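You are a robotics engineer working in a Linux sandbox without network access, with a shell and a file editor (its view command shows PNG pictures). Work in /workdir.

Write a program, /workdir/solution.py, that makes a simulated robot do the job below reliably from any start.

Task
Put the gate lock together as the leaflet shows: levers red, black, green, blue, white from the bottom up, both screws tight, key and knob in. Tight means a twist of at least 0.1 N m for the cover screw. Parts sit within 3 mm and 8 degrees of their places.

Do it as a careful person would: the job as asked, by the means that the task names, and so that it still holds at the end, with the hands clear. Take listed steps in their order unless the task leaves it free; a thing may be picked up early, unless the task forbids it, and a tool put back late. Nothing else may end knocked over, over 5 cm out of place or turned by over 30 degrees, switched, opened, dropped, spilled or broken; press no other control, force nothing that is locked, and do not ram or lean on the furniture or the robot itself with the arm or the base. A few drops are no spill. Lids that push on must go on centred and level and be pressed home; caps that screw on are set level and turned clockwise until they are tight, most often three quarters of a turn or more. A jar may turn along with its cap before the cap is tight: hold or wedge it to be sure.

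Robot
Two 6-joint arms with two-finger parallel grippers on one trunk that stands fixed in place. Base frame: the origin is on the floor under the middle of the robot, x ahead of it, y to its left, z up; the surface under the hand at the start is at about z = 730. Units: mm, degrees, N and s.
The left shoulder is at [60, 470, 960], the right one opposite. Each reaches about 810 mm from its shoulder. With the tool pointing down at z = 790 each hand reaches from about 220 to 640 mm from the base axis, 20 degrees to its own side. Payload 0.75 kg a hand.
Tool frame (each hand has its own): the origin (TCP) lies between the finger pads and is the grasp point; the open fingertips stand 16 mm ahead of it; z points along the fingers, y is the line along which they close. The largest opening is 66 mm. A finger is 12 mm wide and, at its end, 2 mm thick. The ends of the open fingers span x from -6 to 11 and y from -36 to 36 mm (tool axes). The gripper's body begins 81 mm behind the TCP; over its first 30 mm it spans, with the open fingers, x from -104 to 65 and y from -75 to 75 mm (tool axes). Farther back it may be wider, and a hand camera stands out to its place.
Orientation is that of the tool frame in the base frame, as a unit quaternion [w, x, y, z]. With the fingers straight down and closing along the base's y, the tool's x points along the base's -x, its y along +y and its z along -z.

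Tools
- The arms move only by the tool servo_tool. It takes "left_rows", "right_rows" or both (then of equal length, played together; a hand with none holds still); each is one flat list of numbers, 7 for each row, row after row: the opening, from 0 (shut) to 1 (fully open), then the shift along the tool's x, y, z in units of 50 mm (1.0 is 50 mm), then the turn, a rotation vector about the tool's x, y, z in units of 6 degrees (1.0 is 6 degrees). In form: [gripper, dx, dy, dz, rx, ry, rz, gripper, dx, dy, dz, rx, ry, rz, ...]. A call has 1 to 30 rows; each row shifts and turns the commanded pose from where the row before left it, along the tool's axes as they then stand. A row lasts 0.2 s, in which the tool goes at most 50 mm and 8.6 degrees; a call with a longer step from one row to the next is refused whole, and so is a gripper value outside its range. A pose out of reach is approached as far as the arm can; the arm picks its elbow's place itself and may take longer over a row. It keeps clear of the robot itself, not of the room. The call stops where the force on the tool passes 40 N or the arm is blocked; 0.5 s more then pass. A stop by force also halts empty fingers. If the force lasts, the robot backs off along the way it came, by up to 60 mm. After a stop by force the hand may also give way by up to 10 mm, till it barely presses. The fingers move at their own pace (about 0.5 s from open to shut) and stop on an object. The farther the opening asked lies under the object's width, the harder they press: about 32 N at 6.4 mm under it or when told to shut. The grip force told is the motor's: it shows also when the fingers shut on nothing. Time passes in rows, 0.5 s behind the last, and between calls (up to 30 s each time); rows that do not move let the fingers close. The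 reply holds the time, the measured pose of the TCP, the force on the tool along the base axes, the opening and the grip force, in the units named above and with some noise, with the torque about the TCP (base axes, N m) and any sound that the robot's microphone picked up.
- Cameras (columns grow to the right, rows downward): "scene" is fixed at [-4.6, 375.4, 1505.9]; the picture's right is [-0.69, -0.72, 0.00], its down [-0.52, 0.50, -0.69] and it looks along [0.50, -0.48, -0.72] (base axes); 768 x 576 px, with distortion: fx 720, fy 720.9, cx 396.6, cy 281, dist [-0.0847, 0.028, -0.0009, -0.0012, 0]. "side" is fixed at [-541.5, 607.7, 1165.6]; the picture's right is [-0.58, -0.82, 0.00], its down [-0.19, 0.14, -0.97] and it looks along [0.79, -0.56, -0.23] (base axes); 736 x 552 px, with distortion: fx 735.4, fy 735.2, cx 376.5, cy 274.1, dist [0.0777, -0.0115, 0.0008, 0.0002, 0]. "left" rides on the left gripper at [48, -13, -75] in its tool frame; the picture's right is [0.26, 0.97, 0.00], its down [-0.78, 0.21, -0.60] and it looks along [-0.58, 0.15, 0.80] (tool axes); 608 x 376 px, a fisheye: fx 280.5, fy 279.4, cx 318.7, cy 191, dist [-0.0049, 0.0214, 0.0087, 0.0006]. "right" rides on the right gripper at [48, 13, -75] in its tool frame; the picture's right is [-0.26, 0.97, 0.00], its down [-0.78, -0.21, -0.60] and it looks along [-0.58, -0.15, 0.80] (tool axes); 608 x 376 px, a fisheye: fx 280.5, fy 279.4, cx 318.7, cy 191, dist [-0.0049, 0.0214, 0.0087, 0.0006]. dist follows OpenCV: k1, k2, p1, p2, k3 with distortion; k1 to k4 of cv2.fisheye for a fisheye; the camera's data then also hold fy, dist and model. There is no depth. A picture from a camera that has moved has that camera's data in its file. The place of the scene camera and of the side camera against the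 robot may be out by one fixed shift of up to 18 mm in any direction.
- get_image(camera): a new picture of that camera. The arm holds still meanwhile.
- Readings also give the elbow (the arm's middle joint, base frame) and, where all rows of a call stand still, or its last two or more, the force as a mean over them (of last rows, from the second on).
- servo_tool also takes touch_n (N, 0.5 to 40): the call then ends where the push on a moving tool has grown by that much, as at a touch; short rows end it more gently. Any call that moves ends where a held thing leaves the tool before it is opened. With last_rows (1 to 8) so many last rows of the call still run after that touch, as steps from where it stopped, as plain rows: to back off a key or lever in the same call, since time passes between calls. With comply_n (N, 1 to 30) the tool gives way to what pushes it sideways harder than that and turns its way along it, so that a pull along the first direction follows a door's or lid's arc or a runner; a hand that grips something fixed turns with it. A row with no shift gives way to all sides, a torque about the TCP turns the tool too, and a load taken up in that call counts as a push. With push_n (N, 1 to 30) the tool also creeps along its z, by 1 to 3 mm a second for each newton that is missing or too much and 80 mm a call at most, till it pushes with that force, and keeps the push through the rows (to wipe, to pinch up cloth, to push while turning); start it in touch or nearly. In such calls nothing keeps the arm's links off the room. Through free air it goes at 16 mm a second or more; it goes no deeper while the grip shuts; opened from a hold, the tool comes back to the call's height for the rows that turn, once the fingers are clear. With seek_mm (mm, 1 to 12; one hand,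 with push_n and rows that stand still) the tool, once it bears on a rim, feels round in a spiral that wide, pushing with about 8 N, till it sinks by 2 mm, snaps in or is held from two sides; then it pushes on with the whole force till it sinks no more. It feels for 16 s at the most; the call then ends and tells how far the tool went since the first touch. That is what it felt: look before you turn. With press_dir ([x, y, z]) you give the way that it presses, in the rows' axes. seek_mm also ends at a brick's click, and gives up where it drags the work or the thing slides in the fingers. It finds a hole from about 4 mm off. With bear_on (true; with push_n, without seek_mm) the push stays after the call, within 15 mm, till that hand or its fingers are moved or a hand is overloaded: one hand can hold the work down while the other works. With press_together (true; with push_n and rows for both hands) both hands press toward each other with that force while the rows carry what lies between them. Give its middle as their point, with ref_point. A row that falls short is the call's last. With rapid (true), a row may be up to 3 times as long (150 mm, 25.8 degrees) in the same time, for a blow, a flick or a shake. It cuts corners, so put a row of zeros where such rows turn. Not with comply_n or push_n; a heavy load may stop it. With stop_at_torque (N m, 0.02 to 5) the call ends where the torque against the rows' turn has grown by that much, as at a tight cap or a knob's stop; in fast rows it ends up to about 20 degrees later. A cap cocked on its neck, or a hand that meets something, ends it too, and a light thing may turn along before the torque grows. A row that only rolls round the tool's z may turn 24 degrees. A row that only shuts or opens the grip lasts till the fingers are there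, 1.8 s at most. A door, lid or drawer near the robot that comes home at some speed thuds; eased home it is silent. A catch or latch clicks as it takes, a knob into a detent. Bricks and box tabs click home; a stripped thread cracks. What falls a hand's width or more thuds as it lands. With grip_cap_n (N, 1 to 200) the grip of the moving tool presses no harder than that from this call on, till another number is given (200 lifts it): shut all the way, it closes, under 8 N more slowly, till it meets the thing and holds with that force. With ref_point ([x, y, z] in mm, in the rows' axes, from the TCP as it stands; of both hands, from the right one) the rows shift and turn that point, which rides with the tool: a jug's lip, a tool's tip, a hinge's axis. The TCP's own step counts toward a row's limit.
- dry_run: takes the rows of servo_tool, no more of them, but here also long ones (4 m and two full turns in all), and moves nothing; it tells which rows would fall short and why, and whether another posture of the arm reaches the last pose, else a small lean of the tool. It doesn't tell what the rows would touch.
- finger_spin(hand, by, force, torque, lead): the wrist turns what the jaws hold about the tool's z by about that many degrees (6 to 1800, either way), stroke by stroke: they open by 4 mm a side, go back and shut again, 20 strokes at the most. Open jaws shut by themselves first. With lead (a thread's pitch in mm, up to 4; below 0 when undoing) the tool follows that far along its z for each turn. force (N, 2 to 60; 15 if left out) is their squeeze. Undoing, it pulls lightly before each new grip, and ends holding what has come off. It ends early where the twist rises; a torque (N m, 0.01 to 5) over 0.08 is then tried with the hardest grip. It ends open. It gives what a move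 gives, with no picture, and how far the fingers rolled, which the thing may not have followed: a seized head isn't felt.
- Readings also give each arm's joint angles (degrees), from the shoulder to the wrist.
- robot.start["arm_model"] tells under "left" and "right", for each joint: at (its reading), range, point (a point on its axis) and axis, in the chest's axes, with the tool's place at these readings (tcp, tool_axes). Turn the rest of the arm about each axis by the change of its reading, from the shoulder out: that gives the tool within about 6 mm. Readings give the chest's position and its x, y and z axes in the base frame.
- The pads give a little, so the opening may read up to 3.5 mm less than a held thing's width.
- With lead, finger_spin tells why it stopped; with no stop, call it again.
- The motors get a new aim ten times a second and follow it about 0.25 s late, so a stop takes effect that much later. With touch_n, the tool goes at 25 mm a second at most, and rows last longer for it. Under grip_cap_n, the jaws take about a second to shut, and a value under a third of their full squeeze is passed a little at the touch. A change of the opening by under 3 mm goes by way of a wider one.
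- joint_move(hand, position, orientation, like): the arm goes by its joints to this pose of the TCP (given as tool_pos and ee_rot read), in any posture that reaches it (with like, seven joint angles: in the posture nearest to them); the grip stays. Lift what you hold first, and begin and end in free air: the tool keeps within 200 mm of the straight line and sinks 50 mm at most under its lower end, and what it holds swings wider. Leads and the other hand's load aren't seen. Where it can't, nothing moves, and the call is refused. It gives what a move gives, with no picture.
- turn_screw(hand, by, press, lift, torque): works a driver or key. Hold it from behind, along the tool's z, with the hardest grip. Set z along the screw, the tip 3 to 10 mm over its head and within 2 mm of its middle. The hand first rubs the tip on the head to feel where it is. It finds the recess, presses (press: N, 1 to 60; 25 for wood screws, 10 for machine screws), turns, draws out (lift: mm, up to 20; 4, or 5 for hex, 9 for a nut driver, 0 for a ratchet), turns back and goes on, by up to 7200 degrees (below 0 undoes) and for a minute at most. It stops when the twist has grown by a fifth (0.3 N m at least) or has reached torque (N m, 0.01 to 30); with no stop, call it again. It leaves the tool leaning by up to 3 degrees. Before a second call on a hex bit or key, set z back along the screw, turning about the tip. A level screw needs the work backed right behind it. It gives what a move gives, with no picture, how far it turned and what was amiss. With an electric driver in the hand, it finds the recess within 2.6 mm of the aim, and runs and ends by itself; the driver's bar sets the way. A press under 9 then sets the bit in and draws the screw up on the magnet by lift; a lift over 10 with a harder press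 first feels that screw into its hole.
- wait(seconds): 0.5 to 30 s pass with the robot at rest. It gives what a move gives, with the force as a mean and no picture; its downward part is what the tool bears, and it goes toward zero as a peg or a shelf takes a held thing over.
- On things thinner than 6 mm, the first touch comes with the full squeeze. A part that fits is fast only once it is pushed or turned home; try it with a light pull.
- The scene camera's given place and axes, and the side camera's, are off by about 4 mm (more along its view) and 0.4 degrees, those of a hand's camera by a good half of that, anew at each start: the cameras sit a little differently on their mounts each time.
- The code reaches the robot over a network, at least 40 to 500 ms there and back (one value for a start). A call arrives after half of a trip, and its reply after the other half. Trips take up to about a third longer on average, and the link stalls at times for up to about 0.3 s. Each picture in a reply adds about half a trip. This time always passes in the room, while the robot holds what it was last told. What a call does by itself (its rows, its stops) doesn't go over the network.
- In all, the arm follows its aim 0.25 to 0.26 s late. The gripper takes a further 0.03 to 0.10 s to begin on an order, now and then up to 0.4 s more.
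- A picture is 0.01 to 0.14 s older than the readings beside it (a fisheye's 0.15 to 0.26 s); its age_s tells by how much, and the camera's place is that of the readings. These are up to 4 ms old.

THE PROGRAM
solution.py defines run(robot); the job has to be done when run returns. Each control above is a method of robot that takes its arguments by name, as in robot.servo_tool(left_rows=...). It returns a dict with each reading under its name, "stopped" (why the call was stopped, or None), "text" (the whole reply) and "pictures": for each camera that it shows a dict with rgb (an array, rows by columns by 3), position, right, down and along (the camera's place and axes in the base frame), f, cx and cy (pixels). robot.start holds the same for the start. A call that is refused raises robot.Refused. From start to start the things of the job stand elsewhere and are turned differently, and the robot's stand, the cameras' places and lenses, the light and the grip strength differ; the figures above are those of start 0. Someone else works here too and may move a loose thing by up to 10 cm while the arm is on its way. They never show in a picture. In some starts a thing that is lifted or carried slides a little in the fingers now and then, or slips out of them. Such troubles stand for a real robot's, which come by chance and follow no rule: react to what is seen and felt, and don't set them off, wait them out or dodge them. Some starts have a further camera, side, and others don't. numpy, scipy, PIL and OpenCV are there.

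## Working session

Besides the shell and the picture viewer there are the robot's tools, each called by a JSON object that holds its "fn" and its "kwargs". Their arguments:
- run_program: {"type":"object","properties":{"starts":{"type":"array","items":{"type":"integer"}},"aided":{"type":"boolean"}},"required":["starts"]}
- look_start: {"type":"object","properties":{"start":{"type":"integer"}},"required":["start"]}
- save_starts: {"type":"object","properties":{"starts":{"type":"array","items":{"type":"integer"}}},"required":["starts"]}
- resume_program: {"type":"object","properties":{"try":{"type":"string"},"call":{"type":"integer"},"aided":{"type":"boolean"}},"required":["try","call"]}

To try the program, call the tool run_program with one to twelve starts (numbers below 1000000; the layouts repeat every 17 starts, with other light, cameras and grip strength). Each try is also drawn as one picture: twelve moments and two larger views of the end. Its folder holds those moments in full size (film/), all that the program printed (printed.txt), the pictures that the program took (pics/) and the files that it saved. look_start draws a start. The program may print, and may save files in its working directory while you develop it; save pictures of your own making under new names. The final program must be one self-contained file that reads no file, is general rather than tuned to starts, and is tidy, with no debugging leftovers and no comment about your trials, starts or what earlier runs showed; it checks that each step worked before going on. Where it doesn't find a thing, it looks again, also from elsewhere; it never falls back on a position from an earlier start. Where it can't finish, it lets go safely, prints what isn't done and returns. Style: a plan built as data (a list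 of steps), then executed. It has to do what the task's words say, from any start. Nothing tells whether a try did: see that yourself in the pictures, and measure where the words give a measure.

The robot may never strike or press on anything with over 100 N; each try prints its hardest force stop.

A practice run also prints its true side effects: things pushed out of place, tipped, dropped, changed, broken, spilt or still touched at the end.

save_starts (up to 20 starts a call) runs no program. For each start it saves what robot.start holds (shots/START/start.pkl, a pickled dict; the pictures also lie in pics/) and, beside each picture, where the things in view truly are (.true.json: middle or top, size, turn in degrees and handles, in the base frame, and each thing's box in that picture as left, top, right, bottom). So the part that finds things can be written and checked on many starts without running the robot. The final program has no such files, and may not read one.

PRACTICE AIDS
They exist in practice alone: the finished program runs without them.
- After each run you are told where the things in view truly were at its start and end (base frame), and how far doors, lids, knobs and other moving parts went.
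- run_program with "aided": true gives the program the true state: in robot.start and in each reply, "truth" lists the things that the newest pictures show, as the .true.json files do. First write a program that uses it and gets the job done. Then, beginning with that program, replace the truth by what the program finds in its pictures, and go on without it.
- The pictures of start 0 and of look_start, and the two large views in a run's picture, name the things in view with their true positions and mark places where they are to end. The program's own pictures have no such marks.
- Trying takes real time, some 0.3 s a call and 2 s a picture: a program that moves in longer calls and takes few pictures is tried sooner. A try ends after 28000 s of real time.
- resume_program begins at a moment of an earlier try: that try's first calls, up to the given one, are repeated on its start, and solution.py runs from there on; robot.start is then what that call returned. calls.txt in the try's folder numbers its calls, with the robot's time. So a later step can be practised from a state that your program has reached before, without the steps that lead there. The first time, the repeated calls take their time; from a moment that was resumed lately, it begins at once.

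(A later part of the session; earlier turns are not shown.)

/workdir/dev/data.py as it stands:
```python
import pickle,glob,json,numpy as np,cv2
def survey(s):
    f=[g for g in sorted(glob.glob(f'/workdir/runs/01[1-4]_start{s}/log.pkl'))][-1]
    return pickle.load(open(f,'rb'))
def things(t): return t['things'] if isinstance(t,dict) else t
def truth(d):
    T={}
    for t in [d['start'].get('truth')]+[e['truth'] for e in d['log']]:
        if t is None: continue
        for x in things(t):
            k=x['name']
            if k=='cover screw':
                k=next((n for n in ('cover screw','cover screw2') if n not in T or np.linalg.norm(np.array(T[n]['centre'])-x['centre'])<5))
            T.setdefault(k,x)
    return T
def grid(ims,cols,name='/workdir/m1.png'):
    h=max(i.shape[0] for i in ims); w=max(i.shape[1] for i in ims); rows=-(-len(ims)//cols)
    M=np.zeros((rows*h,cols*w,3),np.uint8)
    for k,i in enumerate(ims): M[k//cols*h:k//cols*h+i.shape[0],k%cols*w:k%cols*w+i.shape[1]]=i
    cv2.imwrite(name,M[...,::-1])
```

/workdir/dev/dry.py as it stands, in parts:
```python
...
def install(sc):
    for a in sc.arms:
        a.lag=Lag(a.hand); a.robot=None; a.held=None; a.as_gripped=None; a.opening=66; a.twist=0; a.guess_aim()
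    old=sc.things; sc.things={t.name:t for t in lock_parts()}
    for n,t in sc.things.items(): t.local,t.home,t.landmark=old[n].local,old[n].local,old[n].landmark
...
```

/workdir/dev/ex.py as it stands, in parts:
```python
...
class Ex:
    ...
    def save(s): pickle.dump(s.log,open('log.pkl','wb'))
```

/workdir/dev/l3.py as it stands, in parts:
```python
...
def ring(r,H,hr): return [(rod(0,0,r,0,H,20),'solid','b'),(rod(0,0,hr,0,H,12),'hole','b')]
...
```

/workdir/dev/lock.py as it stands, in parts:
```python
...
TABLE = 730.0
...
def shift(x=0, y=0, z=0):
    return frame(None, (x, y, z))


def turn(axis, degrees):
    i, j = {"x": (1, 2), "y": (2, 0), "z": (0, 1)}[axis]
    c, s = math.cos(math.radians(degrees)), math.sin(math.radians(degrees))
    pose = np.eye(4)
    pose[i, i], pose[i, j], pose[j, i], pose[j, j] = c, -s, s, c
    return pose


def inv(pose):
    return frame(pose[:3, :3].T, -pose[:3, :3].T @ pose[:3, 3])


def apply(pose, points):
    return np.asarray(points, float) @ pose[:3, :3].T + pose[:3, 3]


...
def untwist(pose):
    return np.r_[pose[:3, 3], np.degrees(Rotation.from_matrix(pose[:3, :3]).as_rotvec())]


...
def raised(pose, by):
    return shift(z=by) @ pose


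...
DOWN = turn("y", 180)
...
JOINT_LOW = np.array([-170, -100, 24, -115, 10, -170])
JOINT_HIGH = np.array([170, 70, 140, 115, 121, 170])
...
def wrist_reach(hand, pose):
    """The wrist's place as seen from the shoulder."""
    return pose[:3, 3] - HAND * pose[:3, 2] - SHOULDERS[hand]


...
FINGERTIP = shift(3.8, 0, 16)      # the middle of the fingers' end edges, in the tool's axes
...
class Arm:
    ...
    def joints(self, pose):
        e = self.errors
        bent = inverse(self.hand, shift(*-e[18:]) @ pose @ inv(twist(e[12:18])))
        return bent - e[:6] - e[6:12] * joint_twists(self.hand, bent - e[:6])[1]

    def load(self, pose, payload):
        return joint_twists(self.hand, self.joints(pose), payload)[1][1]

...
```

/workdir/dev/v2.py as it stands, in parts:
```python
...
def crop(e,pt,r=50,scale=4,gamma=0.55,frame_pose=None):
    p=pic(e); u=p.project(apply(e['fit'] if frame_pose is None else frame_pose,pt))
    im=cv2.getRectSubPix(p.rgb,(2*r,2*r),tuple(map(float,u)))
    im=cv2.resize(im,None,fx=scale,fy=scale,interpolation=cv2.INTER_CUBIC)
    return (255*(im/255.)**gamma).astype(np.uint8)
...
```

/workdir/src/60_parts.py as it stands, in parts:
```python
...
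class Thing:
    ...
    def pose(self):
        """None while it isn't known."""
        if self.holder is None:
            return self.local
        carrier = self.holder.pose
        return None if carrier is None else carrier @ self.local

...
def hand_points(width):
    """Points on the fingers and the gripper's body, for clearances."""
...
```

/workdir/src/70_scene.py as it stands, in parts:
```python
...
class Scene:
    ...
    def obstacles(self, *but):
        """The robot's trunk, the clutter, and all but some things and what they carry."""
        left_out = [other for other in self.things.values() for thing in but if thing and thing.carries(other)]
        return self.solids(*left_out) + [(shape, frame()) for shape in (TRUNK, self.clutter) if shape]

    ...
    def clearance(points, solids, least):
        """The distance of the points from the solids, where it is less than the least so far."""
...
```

```bash
cd /workdir; cat src/10_geometry.py src/50_arm.py
```

```text
"""Put the gate lock together with two arms, guided by the hand cameras.

Every thing is a small solid model that is found by its colours and then fitted to the edges in a
picture. The same fits calibrate the arms. Poses are 4x4 matrices, in mm and degrees.
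"""
import functools
import itertools
import math
import time
from dataclasses import dataclass, field, replace

import cv2
import numpy as np
from scipy.spatial import ConvexHull
from scipy.spatial.transform import Rotation

TABLE = 730.0


# ---------------------------------------------------------------- geometry

def frame(rotation=None, position=(0, 0, 0)):
    pose = np.eye(4)
    pose[:3, 3] = position
    if rotation is not None:
        pose[:3, :3] = rotation
    return pose


def shift(x=0, y=0, z=0):
    return frame(None, (x, y, z))


def turn(axis, degrees):
    i, j = {"x": (1, 2), "y": (2, 0), "z": (0, 1)}[axis]
    c, s = math.cos(math.radians(degrees)), math.sin(math.radians(degrees))
    pose = np.eye(4)
    pose[i, i], pose[i, j], pose[j, i], pose[j, j] = c, -s, s, c
    return pose


def inv(pose):
    return frame(pose[:3, :3].T, -pose[:3, :3].T @ pose[:3, 3])


def apply(pose, points):
    return np.asarray(points, float) @ pose[:3, :3].T + pose[:3, 3]


def twist(x):
    """The pose for a shift and a rotation vector."""
    return frame(cv2.Rodrigues(np.radians(x[3:]))[0], x[:3])


def untwist(pose):
    return np.r_[pose[:3, 3], np.degrees(Rotation.from_matrix(pose[:3, :3]).as_rotvec())]


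def adjoint(pose):
    """Carries small twists from the pose's own axes into those that it is given in."""
    rotation = pose[:3, :3]
    matrix = np.zeros((6, 6))
    matrix[:3, :3] = matrix[3:, 3:] = rotation
    matrix[:3, 3:] = np.radians(np.cross(pose[:3, 3], rotation.T).T)
    return matrix


def unit(vectors):
    return vectors / (np.linalg.norm(vectors, axis=-1, keepdims=True) + 1e-12)


def angle(a, b):
    return math.degrees(math.acos(np.clip(a @ b, -1, 1)))


def heading(pose):
    return math.degrees(math.atan2(pose[1, 0], pose[0, 0]))


def level(pose, height):
    return shift(*pose[:2, 3], height) @ turn("z", heading(pose))


def upright(tool):
    """The same pose of a hand, pointing straight down."""
    return level(tool @ inv(DOWN), tool[2, 3]) @ DOWN


def raised(pose, by):
    return shift(z=by) @ pose


def swung(pose, point, degrees):
    """Turned about the upright axis through a point."""
    return shift(*point) @ turn("z", degrees) @ shift(*-point) @ pose


def rescale(value, low, high):
    """0 at low, 1 at high, clipped."""
    return np.clip((value - low) / (high - low), 0, 1)


UP = np.array([0.0, 0.0, 1.0])
DOWN = turn("y", 180)


# ---------------------------------------------------------------- kinematics

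SHOULDERS = {"left": (60, 470, 960), "right": (60, -470, 960)}
UPPER_ARM, FOREARM, HAND, ELBOW_OFFSET = 305.9, 300.0, 199.8, 11.3
JOINT_LOW = np.array([-170, -100, 24, -115, 10, -170])
JOINT_HIGH = np.array([170, 70, 140, 115, 121, 170])
JOINT_AXES = (2, 1, 1, 2, 1, 2)
JOINT_SIGNS = {"left": (-1, 1, 1, -1, 1, -1), "right": (1, 1, 1, 1, 1, 1)}


def joint_frames(hand, q):
    """The frames of the six joints, then that of the tool."""
    links = (turn("z", q[0]), turn("y", q[1] + ELBOW_OFFSET),
             shift(z=UPPER_ARM) @ turn("y", q[2] - ELBOW_OFFSET), turn("z", q[3]),
             shift(z=FOREARM) @ turn("y", q[4]), turn("z", q[5]), shift(z=HAND))
    return list(itertools.accumulate(links, np.matmul, initial=shift(*SHOULDERS[hand])))[1:]


def forward(hand, q):
    return joint_frames(hand, q)[-1]


def wrist_reach(hand, pose):
    """The wrist's place as seen from the shoulder."""
    return pose[:3, 3] - HAND * pose[:3, 2] - SHOULDERS[hand]


def bearing(hand, point):
    x, y, _ = point - SHOULDERS[hand]
    return math.degrees(math.atan2(y, x))


def reach(hand, point):
    return np.linalg.norm((point - SHOULDERS[hand])[:2])


def inverse(hand, pose):
    """Joint angles, elbow up; the arm is stretched toward a pose that lies too far."""
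    wrist = wrist_reach(hand, pose)
    d = np.clip(np.linalg.norm(wrist), 50, UPPER_ARM + FOREARM - 1.7)
    base = math.degrees(math.atan2(wrist[1], wrist[0]))
    lean = angle(unit(wrist), UP)
    upper = lean - math.degrees(math.acos((UPPER_ARM**2 + d * d - FOREARM**2) / (2 * UPPER_ARM * d)))
    lower = lean + math.degrees(math.acos((FOREARM**2 + d * d - UPPER_ARM**2) / (2 * FOREARM * d)))
    m = (turn("z", base) @ turn("y", lower))[:3, :3].T @ pose[:3, :3]
    return np.array([base, upper - ELBOW_OFFSET, lower - upper + ELBOW_OFFSET,
                     math.degrees(math.atan2(m[1, 2], m[0, 2])), angle(m[:, 2], UP),
                     math.degrees(math.atan2(m[2, 1], -m[2, 0]))])


def joint_margin(hand, pose):
    """How many degrees the nearest joint limit is off; below zero where the pose is out of reach."""
    q = inverse(hand, pose)
    return min(np.min(q - JOINT_LOW), np.min(JOINT_HIGH - q))


# ---------------------------------------------------------------- the arms

OPENING = 66.0
FINGERTIP = shift(3.8, 0, 16)      # the middle of the fingers' end edges, in the tool's axes
PADS = np.array([3.8, 0, 4])       # where the pads meet the screwdriver's handle
LIFTING_LIMIT = 1.58        # under a greater load the shoulder can hold and lower, but not lift
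STILL = np.array([0.04, 0.03, 0.06, 0.06, 0.03, 0.1])      # smaller turns of the joints aren't attempted
# Unknown errors of an arm: joint zeros, give under load, the hand's seat and the shoulder's place.
ERROR_SIGMA = np.r_[1.5, 1.5, 1.5, 3, 3, 3, 0.01, 0.6, 0.6, 1, 1, 0.01, 0.4, 0.4, 0.4, 0.2, 0.2, 0.2, 2, 2, 3]


NO_PAYLOAD = 0.0, (0, 0, 0)


def joint_twists(hand, q, payload=NO_PAYLOAD):
    """The twist that a degree of each joint gives (6 x 6, base axes), and the load that each bears.

    The payload is a mass in kg and its place in the tool's axes.
    """
    frames = joint_frames(hand, q)
    axes = np.array([f[:3, k] for f, k in zip(frames, JOINT_AXES)])
    places = np.array([f[:3, 3] for f in frames[:6]])
    masses = ((1, 0.35, places[2]), (3, 0.35, places[4]), (5, 0.8, apply(frames[6], (0, 0, -120))),
              (5, payload[0], apply(frames[6], payload[1])))
    levers = sum(mass * (np.arange(6) <= last)[:, None] * (place - places) for last, mass, place in masses)
    load = (levers[:, 0] * axes[:, 1] - levers[:, 1] * axes[:, 0]) / 600
    return np.r_[np.radians(np.cross(places, axes)).T, axes.T], load


class Lag:
    """A Kalman filter for how far the soft joints trail their aim.

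    Its state: each joint's friction and sag, and the twist by which the robot's own aim lies off ours.
    """
    FRICTION = np.array([0.15, 0.21, 0.15, 0.11, 0.18, 0.1])
    LOADED_FRICTION = np.array([0.0, 0.57, 0.45, 0.4, 0.45, 0.0])
    SAG = np.array([0.0, 1.25, 0.7, 1.0, 1.0, 0.0])
    JITTER = np.repeat([0.35, 0.12], 3)

    def __init__(self, hand):
        self.hand, self.payload = hand, NO_PAYLOAD
        self.state = np.r_[np.ones(6), -self.SAG, np.zeros(6)]
        self.covariance = np.diag(np.repeat([0.15, 0.15, 0], 6) ** 2)

    def terms(self, q, direction):
        twists, load = joint_twists(self.hand, q, self.payload)
        friction = direction * (self.FRICTION + self.LOADED_FRICTION * np.abs(load))
        steady = np.linalg.solve(twists.T @ twists + 1e-3 * np.eye(6), twists.T)
        return np.c_[np.diag(friction), np.diag(load), steady]

    def predict(self, q, direction):
        return np.clip(self.terms(q, direction) @ self.state, -5, 5)

    def take_up(self, payload):
        self.covariance[:12, :12] += np.eye(12) * (0.15 * (payload[0] - self.payload[0])) ** 2
        self.payload = payload

    def lose_aim(self, q):
        """The robot's aim is only known to within the joints' friction."""
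        spread = joint_twists(self.hand, q)[0] * (0.15, 0.4, 0.3, 0.1, 0.15, 0.1)
        self.covariance[12:], self.covariance[:, 12:] = 0, 0
        self.covariance[12:, 12:] = spread @ spread.T

    def wander(self, pose, sigma):
        spread = adjoint(pose) * sigma
        self.covariance[12:, 12:] += spread @ spread.T

    def learn(self, q, direction, lag):
        """From the joints that were meant to move. Returns the twist by which our aim is to be set right."""
        terms, lag = self.terms(q, direction)[direction != 0], lag[direction != 0]
        jitter = terms[:, 12:] @ adjoint(forward(self.hand, q)) * self.JITTER
        spread = self.covariance @ terms.T
        gain = spread @ np.linalg.inv(terms @ spread + jitter @ jitter.T + 0.03**2 * np.eye(len(terms)))
        self.state += gain @ np.clip(lag - terms @ self.state, -3, 3)
        self.covariance -= gain @ spread.T
        self.covariance = (self.covariance + self.covariance.T) / 2
        offset, self.state[12:] = self.state[12:].copy(), 0
        return twist(-offset)


class Arm:
    """One arm. Joint angles are as the readings tell them; poses are true ones, after calibration."""

    def __init__(self, robot, hand):
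        self.robot, self.hand = robot, hand
        self.errors = np.zeros(len(ERROR_SIGMA))
        self.read(robot.start)
        self.given_mount = inv(forward(hand, self.q)) @ self.camera_pose(robot.start["pictures"][hand])
        self.mount = self.given_mount
        self.opening, self.held, self.held_width, self.as_gripped = OPENING, None, 0, None
        self.table_colour, self.came_from = None, self.pose
        self.lag = Lag(hand)
        self.guess_aim()
        self.first_picture = Picture(self, robot.start["pictures"][hand])

    @staticmethod
    def camera_pose(data):
        axes = Rotation.from_matrix(np.array([data["right"], data["down"], data["along"]]).T)
        return frame(axes.as_matrix(), data["position"])

    def read(self, reply):
        """The joint readings are coarse; the tool's position refines them."""
        q = np.delete(reply[self.hand + "_joint angles"], 2) * JOINT_SIGNS[self.hand]
        pose = forward(self.hand, q)
        slopes = (adjoint(shift(*-pose[:3, 3])) @ joint_twists(self.hand, q)[0])[:3]
        misfit = np.array(reply[self.hand + "_tool_pos"]) - pose[:3, 3]
        self.q = q + slopes.T @ np.linalg.solve(slopes @ slopes.T + 2 * np.eye(3), misfit)
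        self.width = reply[self.hand + "_width"]
        self.force = np.array(reply[self.hand + "_force"])
        self.twist = -np.dot(reply[self.hand + "_wrist_torque"], pose[:3, 2])
        self.reply = reply

    def look(self):
        """A picture is older than its readings, so the arm first gets time to come to rest."""
        time.sleep(0.4)
        data = self.robot.get_image(camera=self.hand)["pictures"][self.hand]
        self.q = inverse(self.hand, self.camera_pose(data) @ inv(self.given_mount))
        return Picture(self, data)

    def true_pose(self, q):
        e = self.errors
        bent = q + e[:6] + e[6:12] * joint_twists(self.hand, q)[1]
        return shift(*e[18:]) @ forward(self.hand, bent) @ twist(e[12:18])

    def error_twists(self, q):
        """The twist of the tool that each of the errors gives, in base axes."""
        twists, load = joint_twists(self.hand, q)
        return np.c_[twists, twists * load, adjoint(self.true_pose(q)), np.eye(6)[:, :3]]

    @property
    def pose(self):
        return self.true_pose(self.q)

    def joints(self, pose):
        e = self.errors
        bent = inverse(self.hand, shift(*-e[18:]) @ pose @ inv(twist(e[12:18])))
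        return bent - e[:6] - e[6:12] * joint_twists(self.hand, bent - e[:6])[1]

    def load(self, pose, payload):
        return joint_twists(self.hand, self.joints(pose), payload)[1][1]

    def offset_to(self, pose):
        return pose[:3, 3] - self.pose[:3, 3]

    def aim_for(self, q):
        return q + self.lag.predict(q, self.direction)

    def guess_aim(self):
        """At the start and after a stop the arm has sunk from its aim until friction holds it."""
        self.direction = np.array([0, 0.9, 0.6, 0, 0, 0])
        self.lag.lose_aim(self.q)
        self.aim = self.aim_for(self.q)

    def row_count(self, start, goal, pace=49):
        step = untwist(inv(forward(self.hand, start)) @ forward(self.hand, goal))
        return step, max(1, math.ceil(max(np.linalg.norm(step[:3]) / pace, np.linalg.norm(step[3:]) / 8.5)))

    def rows_to(self, aim):
        step, count = self.row_count(self.aim, aim)
        if count > 1:
            return [row for part in np.linspace(self.aim, aim, count + 1)[1:] for row in self.rows_to(part)]
        self.aim = aim
        self.lag.wander(forward(self.hand, aim), np.repeat([math.hypot(0.27, np.linalg.norm(step[:3]) / 90), 0.04], 3))
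        return [np.r_[step[:3] / 50, step[3:] / 6]]

    def play(self, rows, **options):
        """Returns why the robot stopped, or None."""
        for k in range(0, len(rows), 30):
            flat = [float(value) for row in rows[k:k + 30] for value in (self.opening / OPENING, *row)]
            self.read(self.robot.servo_tool(**{self.hand + "_rows": flat}, **options))
            stopped = self.reply["stopped"]
            if stopped:
                break
        else:
            stopped = "the arm didn't follow" if np.abs(self.aim - self.q).max() > 12 else None
        if stopped:
            self.guess_aim()
        return stopped

    def send(self, aims, rest=0, **options):
        return self.play([row for aim in aims for row in self.rows_to(aim)] + [np.zeros(6)] * rest, **options)

    def roll(self, degrees, pace=24, rest=0, **options):
        """Turn only the last joint."""
        count = math.ceil(abs(degrees) / pace)
        self.aim = self.aim + np.eye(6)[5] * degrees
        self.lag.wander(self.pose, np.repeat([0.27, 0.04], 3) * math.sqrt(count))
        return self.play([np.eye(6)[5] * degrees / count / 6] * count + [np.zeros(6)] * rest, **options)

    def follow(self, path, pace=45, rest=0, free=True):
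        """Go through joint angles at pace mm a row, taking up each joint's friction where it turns back.

        A move through free air also teaches how the joints lag.
        """
        q, aims, run, self.came_from = self.q, [], np.zeros(6), self.pose
        for goal in path:
            change = goal - q
            self.direction = np.sign(change) * (np.abs(change) > STILL)
            run = np.where(run * change > 0, run, 0) + change
            count = self.row_count(q, goal, pace)[1]
            aims += list(np.linspace(self.aim_for(q), self.aim_for(goal), count + 1)[1:])
            q = goal
        stopped = self.send(aims, rest)
        miss = np.linalg.norm((forward(self.hand, q) - forward(self.hand, self.q))[:3, 3])
        straining = self.direction[1] < 0 and self.load(self.pose, self.lag.payload) > LIFTING_LIMIT - 0.06
        if not stopped and (miss < 1.8 or free and not straining):
            stuck = (run + self.q - q) * self.direction < 0.03
            correction = self.lag.learn(self.q, self.direction, self.aim - self.q + 0.08 * stuck * self.direction)
            self.aim = inverse(self.hand, correction @ forward(self.hand, self.aim))
        return stopped

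    def line(self, *poses, **options):
        """Move along straight lines through the poses."""
        path, here = [], self.pose
        for pose in poses:
            step = untwist(inv(here) @ pose)
            count = max(1, math.ceil(np.linalg.norm(step[:3]) / 44))
            path += [self.joints(here @ twist(step * k / count)) for k in range(1, count + 1)]
            here = pose
        return self.follow(path, **options)

    def hold(self, thing, width=0):
        self.held, self.held_width, self.as_gripped = thing, width, thing and thing.local
        self.lag.take_up(NO_PAYLOAD if thing is None else thing.payload(thing.local))

    def grip(self, opening):
        self.opening = float(np.clip(opening, 0, OPENING))
        return self.send([], rest=1)


class Glide:
    """A straight way down for a point of the tool. A slight tilt fades out on it, so that no joint comes to stick."""
    BRISK = np.array([0.2, 0.3, 0.7, 0.5, 0.7])     # the least turns that the joints follow well
    RATE, TOP = 0.18, 22                            # degrees of tilt for each mm of height, up to this height

    def __init__(self, arm, goal, pivot=FINGERTIP, way=UP):
        self.arm, self.pivot, self.way = arm, pivot[:3, 3], way / way[2]

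        def briskness(tilt):
            self.tilt = tilt
            low, high, top = (arm.joints(self.above(goal, height)) for height in (0, 5, self.TOP))
            change = (low - high)[:5] / self.BRISK
            return min(change[1], *np.abs(change)) + min(0, *top - JOINT_LOW, *JOINT_HIGH - top)

        self.tilt = max(circle(0, 0, self.RATE, 16), key=briskness)

    def above(self, goal, height):
        point, tilt = apply(goal, self.pivot), min(height, self.TOP) * self.tilt
        return shift(*point + height * self.way) @ twist(np.r_[0, 0, 0, tilt, 0]) @ shift(*-point) @ goal

    def offset(self, goal):
        return apply(goal, self.pivot) - apply(self.arm.pose, self.pivot)
```

```bash
cd /workdir/dev; cat r13.py; cat util.py | head -40; ls ../shots/13/pics; OMP_NUM_THREADS=1 python3 - <<'E'
from util import *
import lock
SC,P,G=pickle.load(open('sc13.pkl','rb'))
for n,t in SC.things.items(): print(n, None if t.local is None else np.round(untwist(t.local),1))
print(len(P))
E
```

```text
from dry import *
for s in (11,13):
  SC,P,G=pickle.load(open(f'sc{s}.pkl','rb')); install(SC); ring=SC.things['ring']; PL=Planner(SC)
  if s==13: ring.put(shift(634,-55,730)); print([(n,SC.things[n].pose[:3,3].round()) for n in ('key','knob','key block')])
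  for wo in (('cover',) if s==11 else ('key','knob')):
    other=SC.things[wo]; sol=SC.obstacles(ring,other); res=[]; print(s,wo,[(k[0].hand,round(v[0],1)) for k,v in PL.holds(ring,ring.pose,without=other).items()][:3],len(PL.free_spots(other)),PL.move_aside(other,ring.pose))
    for arm in SC.arms:
      for az in range(0,360,5):
        for lean in (-56,-49,-42,-35,-28,-20,-10,0,10,20,28,31,35,38,42,49,56,63):
          for side in (-10,0,10):
            tool=shift(*ring.pose[:2,3],TABLE+max(4,1.5+5*abs(math.sin(math.radians(lean)))))@turn('z',az)@turn('x',side)@turn('y',-lean)@DOWN@inv(FINGERTIP)
            if np.linalg.norm(wrist_reach(arm.hand,tool))>612: continue
            qs=np.array([arm.joints(raised(tool,by)) for by in (0,30)]); m=min((qs-JOINT_LOW).min(),(JOINT_HIGH-qs).min())
            if m<1: continue
            pts=apply(raised(tool,1.5),hand_points(24)); c=[(SC.clearance(pts,[x],20),i) for i,x in enumerate(sol)]
            cc,i=min(c); res.append((float(round(cc,1)),arm.hand,az,lean,side,round(m),next((t.name for t in SC.things.values() if t.shape is sol[i][0]),'clutter')))
    for side in (0,10):
        for r in sorted([r for r in res if abs(r[4])==side],reverse=True)[:5]: print('  ',r)
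from lock import *
from data import *
import time
np.set_printoptions(precision=2,suppress=True,linewidth=200)
LV={'red':(5.9,-2),'black':(1.4,-7),'green':(4.4,-4),'blue':(2.8,-8),'white':(7.3,-3)}
LVS={c:lever(c,*p) for c,p in LV.items()}
def truth_poses(T):
    out={}
    M={'lock case':('case',CASE,(0,0)),'dead bolt':('bolt',BOLT,(0,0)),'bevelled latch':('latch',LATCH,(0,-6)),'brass ward ring':('ring',RING,(0,0)),
       'brass follower':('follower',FOLLOWER,(-2.7,0)),'lock cover plate':('cover',COVER,(0,0)),'gate key':('key',KEY,(0,0)),'brass door knob':('knob',KNOB,(0,0)),
       'cover screw':('screw1',SCREW,(0,0)),'cover screw2':('screw2',SCREW,(0,0))}
    for c in LV: M[c+'-marked lock lever']=(c,LVS[c],(27.5,-LV[c][0]/2))
    for k,(n,sh,o) in M.items():
        if k in T:
            t=T[k]; z=t['foot_top_z'][0] if n!='cover' else t['centre'][2]-7
            out[n]=(sh,shift(*t['centre'][:2],z)@turn('z',t['yaw'])@shift(-o[0],-o[1]))
    return out
class Rb: pass
def load(s):
    d=survey(s); rb=Rb(); rb.start=d['start']; A={h:Arm(rb,h) for h in SHOULDERS}
    P=[]
    for e in [dict(hand=h,data=rb.start['pictures'][h],width=rb.start[h+'_width']) for h in A]+d['log']:
        a=A[e['hand']]; a.q=inverse(a.hand,a.camera_pose(e['data'])@inv(a.given_mount)); a.width=e['width']; P.append(Picture(a,e['data']))
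    return A,P,truth(d)
def draw(pic,items,scale=1,crop=None,fingers=True):
    im=cv2.resize(pic.rgb,None,fx=scale,fy=scale,interpolation=cv2.INTER_CUBIC)
    for k,it in enumerate(items):
        sh,T=it[:2]; col=it[2] if len(it)>2 else (0,255,0)
        for u in pic.outline(sh,T,pic.fingers() if fingers else [])[1]:
            x,y=np.round((u+.5)*scale-.5).astype(int); im[y:y+1+(scale>2),x:x+1+(scale>2)]=col
    if crop is not None:
        c,r=crop; x,y=(np.array(c)*scale).astype(int); r=int(r*scale)
        im=cv2.copyMakeBorder(im,r,r,r,r,cv2.BORDER_CONSTANT); x=int(np.clip(x,0,im.shape[1]-2*r)); y=int(np.clip(y,0,im.shape[0]-2*r)); im=im[y:y+2*r,x:x+2*r]
    return im
def loadcal(s):
    A,P,T=load(s); C,L=pickle.load(open('/workdir/dev/cal.pkl','rb'))[s]; TP=truth_poses(T)
    for h,a in A.items(): a.errors,a.mount=C[h]
    for p in P: p.update()
    a=np.array([TP[n][1][:2,3] for n in L]); b=np.array([L[n][:2,3] for n in L])
    ca,cb=a.mean(0),b.mean(0); H=(a-ca).T@(b-cb); th=np.degrees(np.arctan2(H[0,1]-H[1,0],H[0,0]+H[1,1]))
000_left.json
000_left.png
000_left.true.json
000_right.json
000_right.png
000_right.true.json
000_scene.json
000_scene.png
000_scene.true.json
000_side.json
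000_side.png
000_side.true.json
case [ 446.  -135.8  730.     0.     0.   -70.6]
red lever [466.1 236.2 744.   -0.   -0.  -96.4]
black lever [310.6 253.9 744.   -0.   -0.  -96.4]
green lever [517.8 230.5 744.   -0.   -0.  -96.3]
blue lever [362.3 248.  744.   -0.   -0.  -96.4]
white lever [414.2 242.2 744.   -0.   -0.  -96.4]
cover [ 575.5 -391.3  740.7    4.4    7.2 -100. ]
bolt [ 442.  -359.5  730.    -0.    -0.   -96. ]
latch [ 288.2 -253.6  730.    -0.    -0.   -95.5]
knob [ 575.9 -139.3  738.4    0.1   -0.5   75. ]
screwdriver [306.1 -30.5 741.4   3.2   2.4 -97.1]
key block [575.9 -89.3 730.    0.    0.   88.9]
key [577.  -39.3 736.   -0.2   0.2 -91.1]
follower [ 433.9  125.8  730.2    0.    -0.  -118.9]
ring [635.5 -64.7 730.1  -0.    0.   -0. ]
first screw [512.4 -10.7 730.5  -0.    0.   -0. ]
second screw [616.2 175.  730.1   0.    0.    0. ]
11
```

View /workdir/shots/13/pics/000_scene.png

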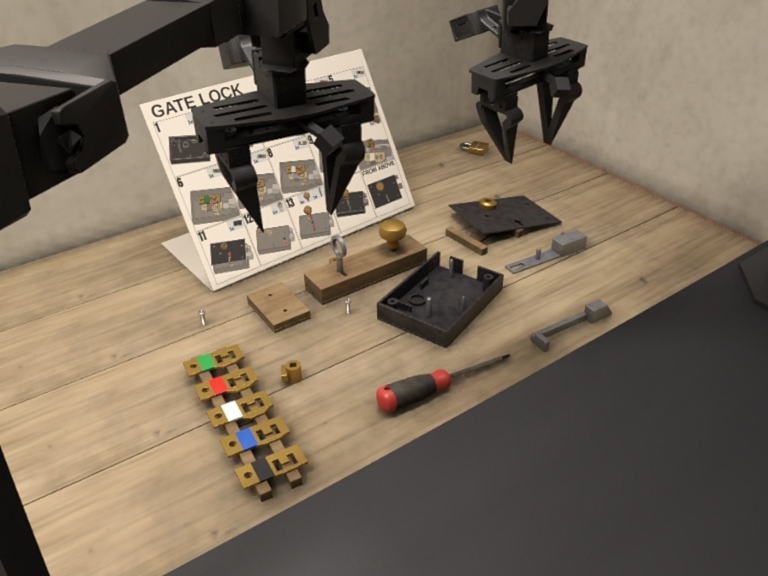

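```bash
cd /workdir/dev; python3 - <<'E'
import json
t=json.load(open('/workdir/shots/13/pics/000_scene.true.json'))
t=t['things'] if isinstance(t,dict) else t
for x in t: print({k:v for k,v in x.items() if k!='box'})
E
OMP_NUM_THREADS=1 timeout 250 python3 r13.py
```

```text
{'name': 'lock case', 'centre': [445.0, -129.0, 748.0], 'size': [170.0, 120.0, 37.0], 'yaw': -70.0, 'tilt': 0, 'foot_top_z': [730.0, 767.0]}
{'name': 'dead bolt', 'centre': [445.0, -352.0, 742.0], 'size': [156.0, 26.0, 25.0], 'yaw': -95.0, 'tilt': 0, 'foot_top_z': [730.0, 755.0]}
{'name': 'brass ward ring', 'centre': [634.0, -55.0, 734.0], 'size': [19.0, 19.0, 9.0], 'yaw': -170.0, 'tilt': 0, 'foot_top_z': [730.0, 739.0]}
{'name': 'red-marked lock lever', 'centre': [454.0, 216.0, 746.0], 'size': [77.0, 36.0, 4.0], 'yaw': -96.0, 'tilt': 0, 'foot_top_z': [744.0, 748.0]}
{'name': 'black-marked lock lever', 'centre': [301.0, 231.0, 746.0], 'size': [77.0, 32.0, 4.0], 'yaw': -96.0, 'tilt': 0, 'foot_top_z': [744.0, 748.0]}
{'name': 'green-marked lock lever', 'centre': [507.0, 211.0, 746.0], 'size': [77.0, 34.0, 4.0], 'yaw': -96.0, 'tilt': 0, 'foot_top_z': [744.0, 748.0]}
{'name': 'blue-marked lock lever', 'centre': [352.0, 226.0, 746.0], 'size': [77.0, 33.0, 4.0], 'yaw': -96.0, 'tilt': 0, 'foot_top_z': [744.0, 748.0]}
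{'name': 'white-marked lock lever', 'centre': [402.0, 221.0, 746.0], 'size': [77.0, 38.0, 4.0], 'yaw': -96.0, 'tilt': 0, 'foot_top_z': [744.0, 748.0]}
{'name': 'bevelled latch', 'centre': [283.0, -248.0, 742.0], 'size': [144.0, 32.0, 24.0], 'yaw': -95.0, 'tilt': 0, 'foot_top_z': [730.0, 754.0]}
{'name': 'brass follower', 'centre': [431.0, 135.0, 743.0], 'size': [27.0, 22.0, 25.0], 'yaw': -118.0, 'tilt': 0, 'foot_top_z': [730.0, 755.0]}
{'name': 'lock cover plate', 'centre': [579.0, -383.0, 749.0], 'size': [170.0, 120.0, 15.0], 'yaw': -99.0, 'tilt': 7, 'foot_top_z': [730.0, 769.0]}
{'name': 'gate key', 'centre': [575.0, -30.0, 779.0], 'size': [10.0, 36.0, 86.0], 'yaw': -90.0, 'tilt': 0, 'foot_top_z': [736.0, 822.0]}
{'name': 'brass door knob', 'centre': [575.0, -130.0, 773.0], 'size': [46.0, 46.0, 75.0], 'yaw': -90.0, 'tilt': 0, 'foot_top_z': [736.0, 811.0]}
{'name': 'cover screw', 'centre': [510.0, -3.0, 742.0], 'size': [11.0, 11.0, 24.0], 'yaw': -110.0, 'tilt': 0, 'foot_top_z': [730.0, 754.0]}
{'name': 'cover screw', 'centre': [610.0, 185.0, 742.0], 'size': [11.0, 11.0, 24.0], 'yaw': -149.0, 'tilt': 0, 'foot_top_z': [730.0, 754.0]}
{'name': 'cross screwdriver', 'centre': [305.0, -27.0, 745.0], 'size': [204.0, 34.0, 31.0], 'yaw': -96.0, 'tilt': 0, 'foot_top_z': [730.0, 761.0], 'handles': [[310.0, 30.0, 745.0]]}
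11 cover [('right', np.float64(0.5)), ('right', np.float64(0.5)), ('right', np.float64(0.6))] 90 None
   (20.0, 'right', 355, 42, 0, 7, 'case')
   (20.0, 'right', 355, 38, 0, 14, 'case')
   (20.0, 'right', 355, 35, 0, 12, 'case')
   (20.0, 'right', 355, 31, 0, 9, 'case')
   (20.0, 'right', 355, 28, 0, 8, 'case')
   (20.0, 'right', 355, 42, -10, 19, 'case')
   (20.0, 'right', 355, 38, -10, 21, 'case')
   (20.0, 'right', 355, 35, -10, 21, 'case')
   (20.0, 'right', 355, 31, -10, 20, 'case')
   (20.0, 'right', 355, 28, -10, 20, 'case')
[('key', array([577., -39., 736.])), ('knob', array([ 576., -139.,  738.])), ('key block', array([576., -89., 730.]))]
13 key [] 1582 Move(arm=<lock.Arm object at 0x7fc973cbe2c0>, grasp=Grasp(pose=array([[ -0.  ,  -1.  ,   0.  ,  -0.  ],
       [ -0.82,   0.  ,   0.57, -11.23],
       [ -0.57,   0.  ,  -0.82,  90.66],
       [  0.  ,   0.  ,   0.  ,   1.  ]]), width=5.8, cost=0.5120000000000001, leeway=0), start=array([[ -0.02,   1.  ,   0.  , 577.03],
       [ -1.  ,  -0.02,   0.  , -39.25],
       [  0.  ,  -0.  ,   1.  , 735.97],
       [  0.  ,   0.  ,   0.  ,   1.  ]]), goal=array([[  1.,   0.,   0., 395.],
       [  0.,   1.,   0.,  25.],
       [  0.,   0.,   1., 730.],
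       [  0.,   0.,   0.,   1.]]), cost=np.float64(2.437774901872093), final=False)
   (-6.4, 'right', 30, 38, 0, 3, 'key block')
   (-6.5, 'right', 25, 38, 0, 2, 'knob')
   (-6.8, 'right', 210, -35, 0, 2, 'knob')
   (-8.1, 'right', 30, 42, 0, 5, 'key block')
   (-9.1, 'right', 205, -35, 0, 1, 'knob')
   (-6.3, 'right', 25, 35, 10, 1, 'knob')
   (-6.7, 'right', 185, -42, -10, 3, 'key block')
   (-7.9, 'right', 25, 38, 10, 3, 'knob')
   (-8.5, 'right', 180, -42, -10, 1, 'key block')
   (-8.9, 'right', 5, 49, 10, 4, 'key block')
13 knob [] 303 Move(arm=<lock.Arm object at 0x7fc973cbe2c0>, grasp=Grasp(pose=array([[-0.66, -0.71,  0.25, -0.28],
       [-0.66,  0.71,  0.25, -0.28],
       [-0.36,  0.  , -0.93, 68.63],
       [ 0.  ,  0.  ,  0.  ,  1.  ]]), width=46, cost=0.021952000000000006, leeway=0), start=array([[   0.97,    0.26,   -0.01,  575.9 ],
       [  -0.26,    0.97,   -0.01, -139.35],
       [   0.  ,    0.01,    1.  ,  738.42],
       [   0.  ,    0.  ,    0.  ,    1.  ]]), goal=array([[  1.,   0.,   0., 395.],
       [  0.,   1.,   0.,   0.],
       [  0.,   0.,   1., 730.],
       [  0.,   0.,   0.,   1.]]), cost=np.float64(1.0968635683422185), final=False)
   (-4.8, 'right', 15, 42, 0, 2, 'key block')
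   (-6.2, 'right', 20, 42, 0, 3, 'key block')
   (-6.3, 'right', 25, 38, 0, 2, 'key block')
   (-6.4, 'right', 50, 38, 0, 1, 'key block')
   (-6.4, 'right', 45, 38, 0, 2, 'key block')
   (-1.2, 'right', 25, 35, 10, 1, 'key block')
   (-1.4, 'right', 10, 38, 10, 2, 'key block')
   (-1.7, 'right', 15, 35, 10, 1, 'key')
   (-2.0, 'right', 40, 38, 10, 1, 'key block')
   (-2.0, 'right', 20, 38, 10, 3, 'key block')
```

```bash
cd /workdir/dev; cat > r14.py <<'E'
from dry import *
from scipy.optimize import minimize
SC,P,G=pickle.load(open('sc13.pkl','rb')); install(SC); ring=SC.things['ring']; arm=SC.arms[1]; print(arm.hand)
def tool_of(az,lean,side,off):
    t=shift(*ring.pose[:2,3],0)@turn('z',az)@shift(off)@turn('x',side)@turn('y',-lean)@DOWN@inv(FINGERTIP)
    return raised(t,TABLE+1.0-apply(t,hand_points(22.4))[:,2].min())
for wo in (None,'knob','key'):
  sol=SC.obstacles(ring,wo and SC.things[wo]); res=[]
  for az in range(-10,61,3):
    for side in (-10,-5,0,5,10,15):
      for lean in range(24,50):
        tool=tool_of(az,lean,side,5)
        if np.linalg.norm(wrist_reach(arm.hand,tool))>612: continue
        qs=np.array([arm.joints(raised(tool,by)) for by in (0,30)]); m=min((qs-JOINT_LOW).min(),(JOINT_HIGH-qs).min())
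        if m<1: continue
        pts=apply(tool,hand_points(22.4)); c={next((t.name for t in SC.things.values() if t.shape is x[0]),'clutter'):round(float(SC.clearance(pts,[x],12)),1) for x in sol}
        c={k:v for k,v in c.items() if v<12}
        res.append((min(c.values(),default=12),az,lean,side,round(m),c)); break
  print(wo)
  for side in (0,5,10,15):
    for r in sorted([r for r in res if abs(r[3])==side],key=lambda r:-r[0])[:3]: print('  ',r)
E
OMP_NUM_THREADS=1 timeout 250 python3 r14.py
```

```text
right
None
   (-7.4, 23, 38, 0, 1, {'knob': -7.4, 'key block': -3.7, 'key': 3.2, 'clutter': -1.0})
   (-7.8, 26, 37, 0, 1, {'knob': -7.8, 'key block': -3.2, 'key': 3.9, 'clutter': -1.0})
   (-10.0, 20, 39, 0, 2, {'knob': -10.0, 'key block': -4.2, 'key': 0.6, 'clutter': -1.0})
   (-6.0, 2, 48, 5, 1, {'knob': -6.0, 'key block': -5.9, 'key': -2.6, 'clutter': -1.0})
   (-6.1, 26, 39, -5, 2, {'knob': -6.1, 'key block': -5.7, 'key': 2.9, 'clutter': -1.0})
   (-7.9, 23, 36, 5, 1, {'knob': -7.9, 'key block': 0.3, 'key': 6.3, 'clutter': -1.0})
   (-7.2, -1, 42, 10, 1, {'knob': -7.2, 'key block': -3.7, 'key': -3.7, 'clutter': 1.7})
   (-7.4, 29, 39, -10, 1, {'knob': -5.7, 'key block': -7.4, 'key': -1.3, 'clutter': -1.0})
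   (-7.9, 26, 40, -10, 1, {'knob': -5.7, 'key block': -7.9, 'key': -2.2, 'clutter': -1.0})
   (-4.1, -7, 39, 15, 1, {'knob': -2.5, 'key block': -4.1, 'key': -2.8, 'clutter': 3.7})
   (-9.7, 14, 33, 15, 2, {'knob': -9.7, 'key block': 7.1, 'key': -1.0, 'clutter': 2.7})
   (-9.8, 17, 33, 15, 1, {'knob': -9.8, 'key block': 6.5, 'key': 2.7, 'clutter': 2.7})
knob
   (-2.7, 35, 36, 0, 1, {'key block': -2.7, 'key': 0.7, 'clutter': -1.0})
   (-3.2, 26, 37, 0, 1, {'key block': -3.2, 'key': 3.9, 'clutter': -1.0})
   (-3.2, 29, 37, 0, 2, {'key block': -3.2, 'key': 2.9, 'clutter': -1.0})
   (-1.0, 17, 37, 5, 1, {'key block': -0.2, 'key': 0.6, 'clutter': -1.0})
   (-1.0, 20, 37, 5, 2, {'key block': -0.2, 'key': 4.0, 'clutter': -1.0})
   (-1.0, 23, 36, 5, 1, {'key block': 0.3, 'key': 6.3, 'clutter': -1.0})
   (0.9, 14, 35, 10, 1, {'key block': 3.8, 'key': 1.6, 'clutter': 0.9})
   (0.9, 26, 35, 10, 1, {'key block': 2.5, 'key': 9.5, 'clutter': 0.9})
   (0.6, 20, 35, 10, 2, {'key block': 3.6, 'key': 1.8, 'clutter': 0.6})
   (2.7, 17, 33, 15, 1, {'key block': 6.5, 'key': 2.7, 'clutter': 2.7})
   (2.4, 20, 33, 15, 1, {'key block': 5.9, 'key': 2.4, 'clutter': 2.8})
   (1.7, 23, 34, 15, 1, {'key block': 5.0, 'key': 4.7, 'clutter': 1.7})
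key
   (-7.4, 23, 38, 0, 1, {'knob': -7.4, 'key block': -3.7, 'clutter': -1.0})
   (-7.8, 26, 37, 0, 1, {'knob': -7.8, 'key block': -3.2, 'clutter': -1.0})
   (-10.0, 20, 39, 0, 2, {'knob': -10.0, 'key block': -4.2, 'clutter': -1.0})
   (-6.0, 2, 48, 5, 1, {'knob': -6.0, 'key block': -5.9, 'clutter': -1.0})
   (-6.1, 26, 39, -5, 2, {'knob': -6.1, 'key block': -5.7, 'clutter': -1.0})
   (-7.9, 23, 36, 5, 1, {'knob': -7.9, 'key block': 0.3, 'clutter': -1.0})
   (-7.2, -1, 42, 10, 1, {'knob': -7.2, 'key block': -3.7, 'clutter': 1.7})
   (-7.4, 29, 39, -10, 1, {'knob': -5.7, 'key block': -7.4, 'clutter': -1.0})
   (-7.9, 26, 40, -10, 1, {'knob': -5.7, 'key block': -7.9, 'clutter': -1.0})
   (-4.1, -7, 39, 15, 1, {'knob': -2.5, 'key block': -4.1, 'clutter': 3.7})
   (-9.7, 14, 33, 15, 2, {'knob': -9.7, 'key block': 7.1, 'clutter': 2.7})
   (-9.8, 17, 33, 15, 1, {'knob': -9.8, 'key block': 6.5, 'clutter': 2.7})
```

```bash
cd /workdir; python3 - <<'E'
from PIL import Image
a=Image.open('shots/13/pics/000_scene.png').crop((180,20,400,240)).resize((660,660),Image.LANCZOS)
b=Image.open('shots/13/pics/000_scene.png').crop((430,0,610,180)).resize((660,660),Image.LANCZOS)
c=Image.open('shots/13/pics/000_side.png')
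m=Image.new('RGB',(1320,1212)); m.paste(a,(0,0)); m.paste(b,(660,0)); m.paste(c,(0,660)); m.save('m1.png')
E
```

```text
(no output)
```

View /workdir/m1.png

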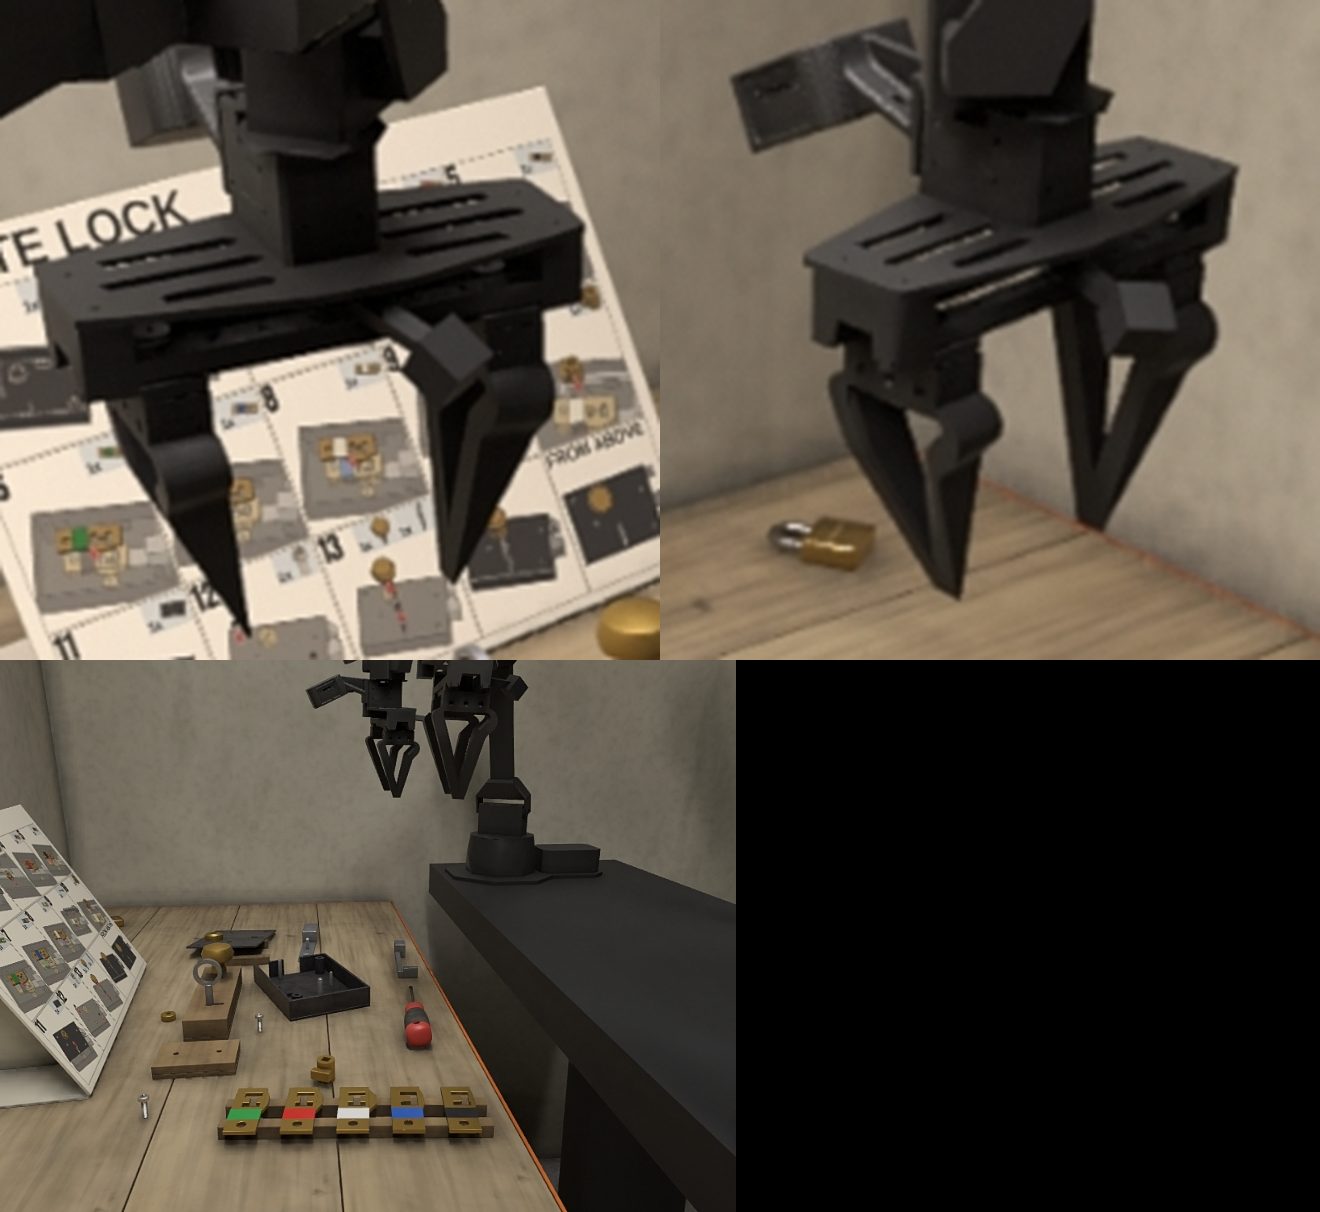

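```bash
cd /workdir/dev; python3 - <<'E'
import pickle
s=pickle.load(open('/workdir/shots/13/start.pkl','rb'))
for j in s['arm_model']['right']['joints'] if 'joints' in s['arm_model']['right'] else s['arm_model']['right']: print(j)
E
cat > r14.py <<'E'
from dry import *
SC,P,G=pickle.load(open('sc13.pkl','rb')); install(SC); ring=SC.things['ring']; arm=SC.arms[1]; print(arm.hand)
def hp(width):
    p=hand_points(width); keep=~((p[:,0]>=40)&(p[:,2]<-70)&(p[:,1]<-1)); return p[keep]
def tool_of(az,lean,side,off):
    t=shift(*ring.pose[:2,3],0)@turn('z',az)@shift(off)@turn('x',side)@turn('y',-lean)@DOWN@inv(FINGERTIP)
    return raised(t,TABLE+1.0-apply(t,hand_points(22.4))[:,2].min())
for wo in (None,):
 for off in (3,6):
  sol=SC.obstacles(ring,wo and SC.things[wo])[:-1]; res=[]
  for az in range(-10,61,2):
    for side in (-10,-5,0,5,10,15):
      for lean in range(24,50):
        tool=tool_of(az,lean,side,off)
        if np.linalg.norm(wrist_reach(arm.hand,tool))>612: continue
        qs=np.array([arm.joints(raised(tool,by)) for by in (0,)]); m=min((qs-JOINT_LOW).min(),(JOINT_HIGH-qs).min())
        if m<1: continue
        pts=apply(tool,hp(22.4)); c={next((t.name for t in SC.things.values() if t.shape is x[0]),'clutter'):round(float(SC.clearance(pts,[x],12)),1) for x in sol}
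        c={k:v for k,v in c.items() if v<12}
        res.append((min(c.values(),default=12),az,lean,side,round(m),c,arm.joints(raised(tool,40)).round())); break
  print(wo,off)
  for side in (0,5,10,15):
    for r in sorted([r for r in res if abs(r[3])==side],key=lambda r:-r[0])[:3]: print('  ',r)
E
OMP_NUM_THREADS=1 timeout 250 python3 r14.py
```

```text
at
range
point
axis
slides
tcp
tool_axes
right
None 3
   (-2.7, 28, 36, 0, 1, {'knob': -2.4, 'key block': -2.7, 'key': 2.9}, array([36., 64., 43., -6., 37., 16.]))
   (-2.7, 30, 36, 0, 2, {'knob': -1.7, 'key block': -2.7, 'key': 1.4}, array([36., 64., 43., -3., 36., 12.]))
   (-2.7, 32, 36, 0, 2, {'knob': -1.0, 'key block': -2.7, 'key': 0.4}, array([36., 64., 43., -1., 36.,  8.]))
   (-1.1, 32, 35, 5, 1, {'knob': 0.3, 'key block': -1.1, 'key': 5.1}, array([34., 64., 42.,  7., 38.,  3.]))
   (-1.2, 30, 35, 5, 1, {'knob': -1.2, 'key block': -0.8, 'key': 5.9}, array([35., 64., 42.,  5., 37.,  7.]))
   (-1.6, 34, 36, 5, 2, {'knob': 0.9, 'key block': -1.6, 'key': 3.9}, array([34., 64., 43., 10., 36., -0.]))
   (-0.0, 32, 35, 10, 1, {'knob': 0.3, 'key block': -0.0, 'key': 10.7}, array([33., 64., 42., 15., 38., -1.]))
   (-0.4, 30, 35, 10, 2, {'knob': -0.4, 'key block': 0.2, 'key': 10.6}, array([33., 64., 43., 13., 37.,  2.]))
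   (-2.3, 28, 35, 10, 2, {'knob': -2.3, 'key block': 0.4, 'key': 10.7}, array([33., 64., 43., 11., 36.,  6.]))
   (-0.4, 28, 34, 15, 1, {'knob': -0.4, 'key block': 3.1, 'key': 9.9}, array([32., 64., 42., 19., 38.,  1.]))
   (-1.8, 30, 35, 15, 1, {'knob': -1.8, 'key block': 2.5}, array([32., 64., 43., 21., 37., -2.]))
   (-2.1, 26, 34, 15, 2, {'knob': -2.1, 'key block': 3.2, 'key': 8.1}, array([32., 64., 43., 17., 37.,  5.]))
None 6
   (-3.2, 28, 37, 0, 1, {'knob': -0.6, 'key block': -3.2, 'key': 3.9}, array([36., 64., 43., -6., 35., 16.]))
   (-3.2, 30, 37, 0, 1, {'knob': 0.1, 'key block': -3.2, 'key': 3.1}, array([36., 64., 43., -4., 35., 12.]))
   (-3.2, 32, 37, 0, 1, {'knob': 0.8, 'key block': -3.2, 'key': 1.9}, array([36., 64., 43., -1., 35.,  8.]))
   (0.3, 30, 36, 5, 1, {'knob': 0.7, 'key block': 0.3, 'key': 7.3}, array([35., 64., 42.,  5., 36.,  7.]))
   (-0.2, 32, 37, 5, 2, {'knob': 1.0, 'key block': -0.2, 'key': 5.5}, array([34., 64., 44.,  7., 34.,  3.]))
   (-0.2, 34, 37, 5, 2, {'knob': 2.1, 'key block': -0.2, 'key': 4.8}, array([34., 64., 43., 10., 34., -1.]))
   (1.4, 30, 36, 10, 1, {'knob': 1.4, 'key block': 2.4, 'key': 11.6}, array([33., 64., 43., 13., 36.,  2.]))
   (1.2, 32, 37, 10, 2, {'knob': 1.2, 'key block': 1.9, 'key': 10.7}, array([33., 64., 44., 16., 34., -2.]))
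   (-0.4, 28, 36, 10, 2, {'knob': -0.4, 'key block': 2.7, 'key': 11.2}, array([33., 64., 43., 11., 35.,  6.]))
   (0.5, 28, 36, 15, 2, {'knob': 0.5, 'key block': 4.1, 'key': 9.2}, array([32., 64., 44., 19., 35.,  1.]))
   (-0.3, 26, 35, 15, 1, {'knob': -0.3, 'key block': 4.9, 'key': 6.3}, array([32., 64., 43., 17., 36.,  5.]))
   (-0.6, 30, 36, 15, 1, {'knob': -0.6, 'key block': 3.9, 'key': 11.4}, array([32., 64., 43., 21., 36., -2.]))
```

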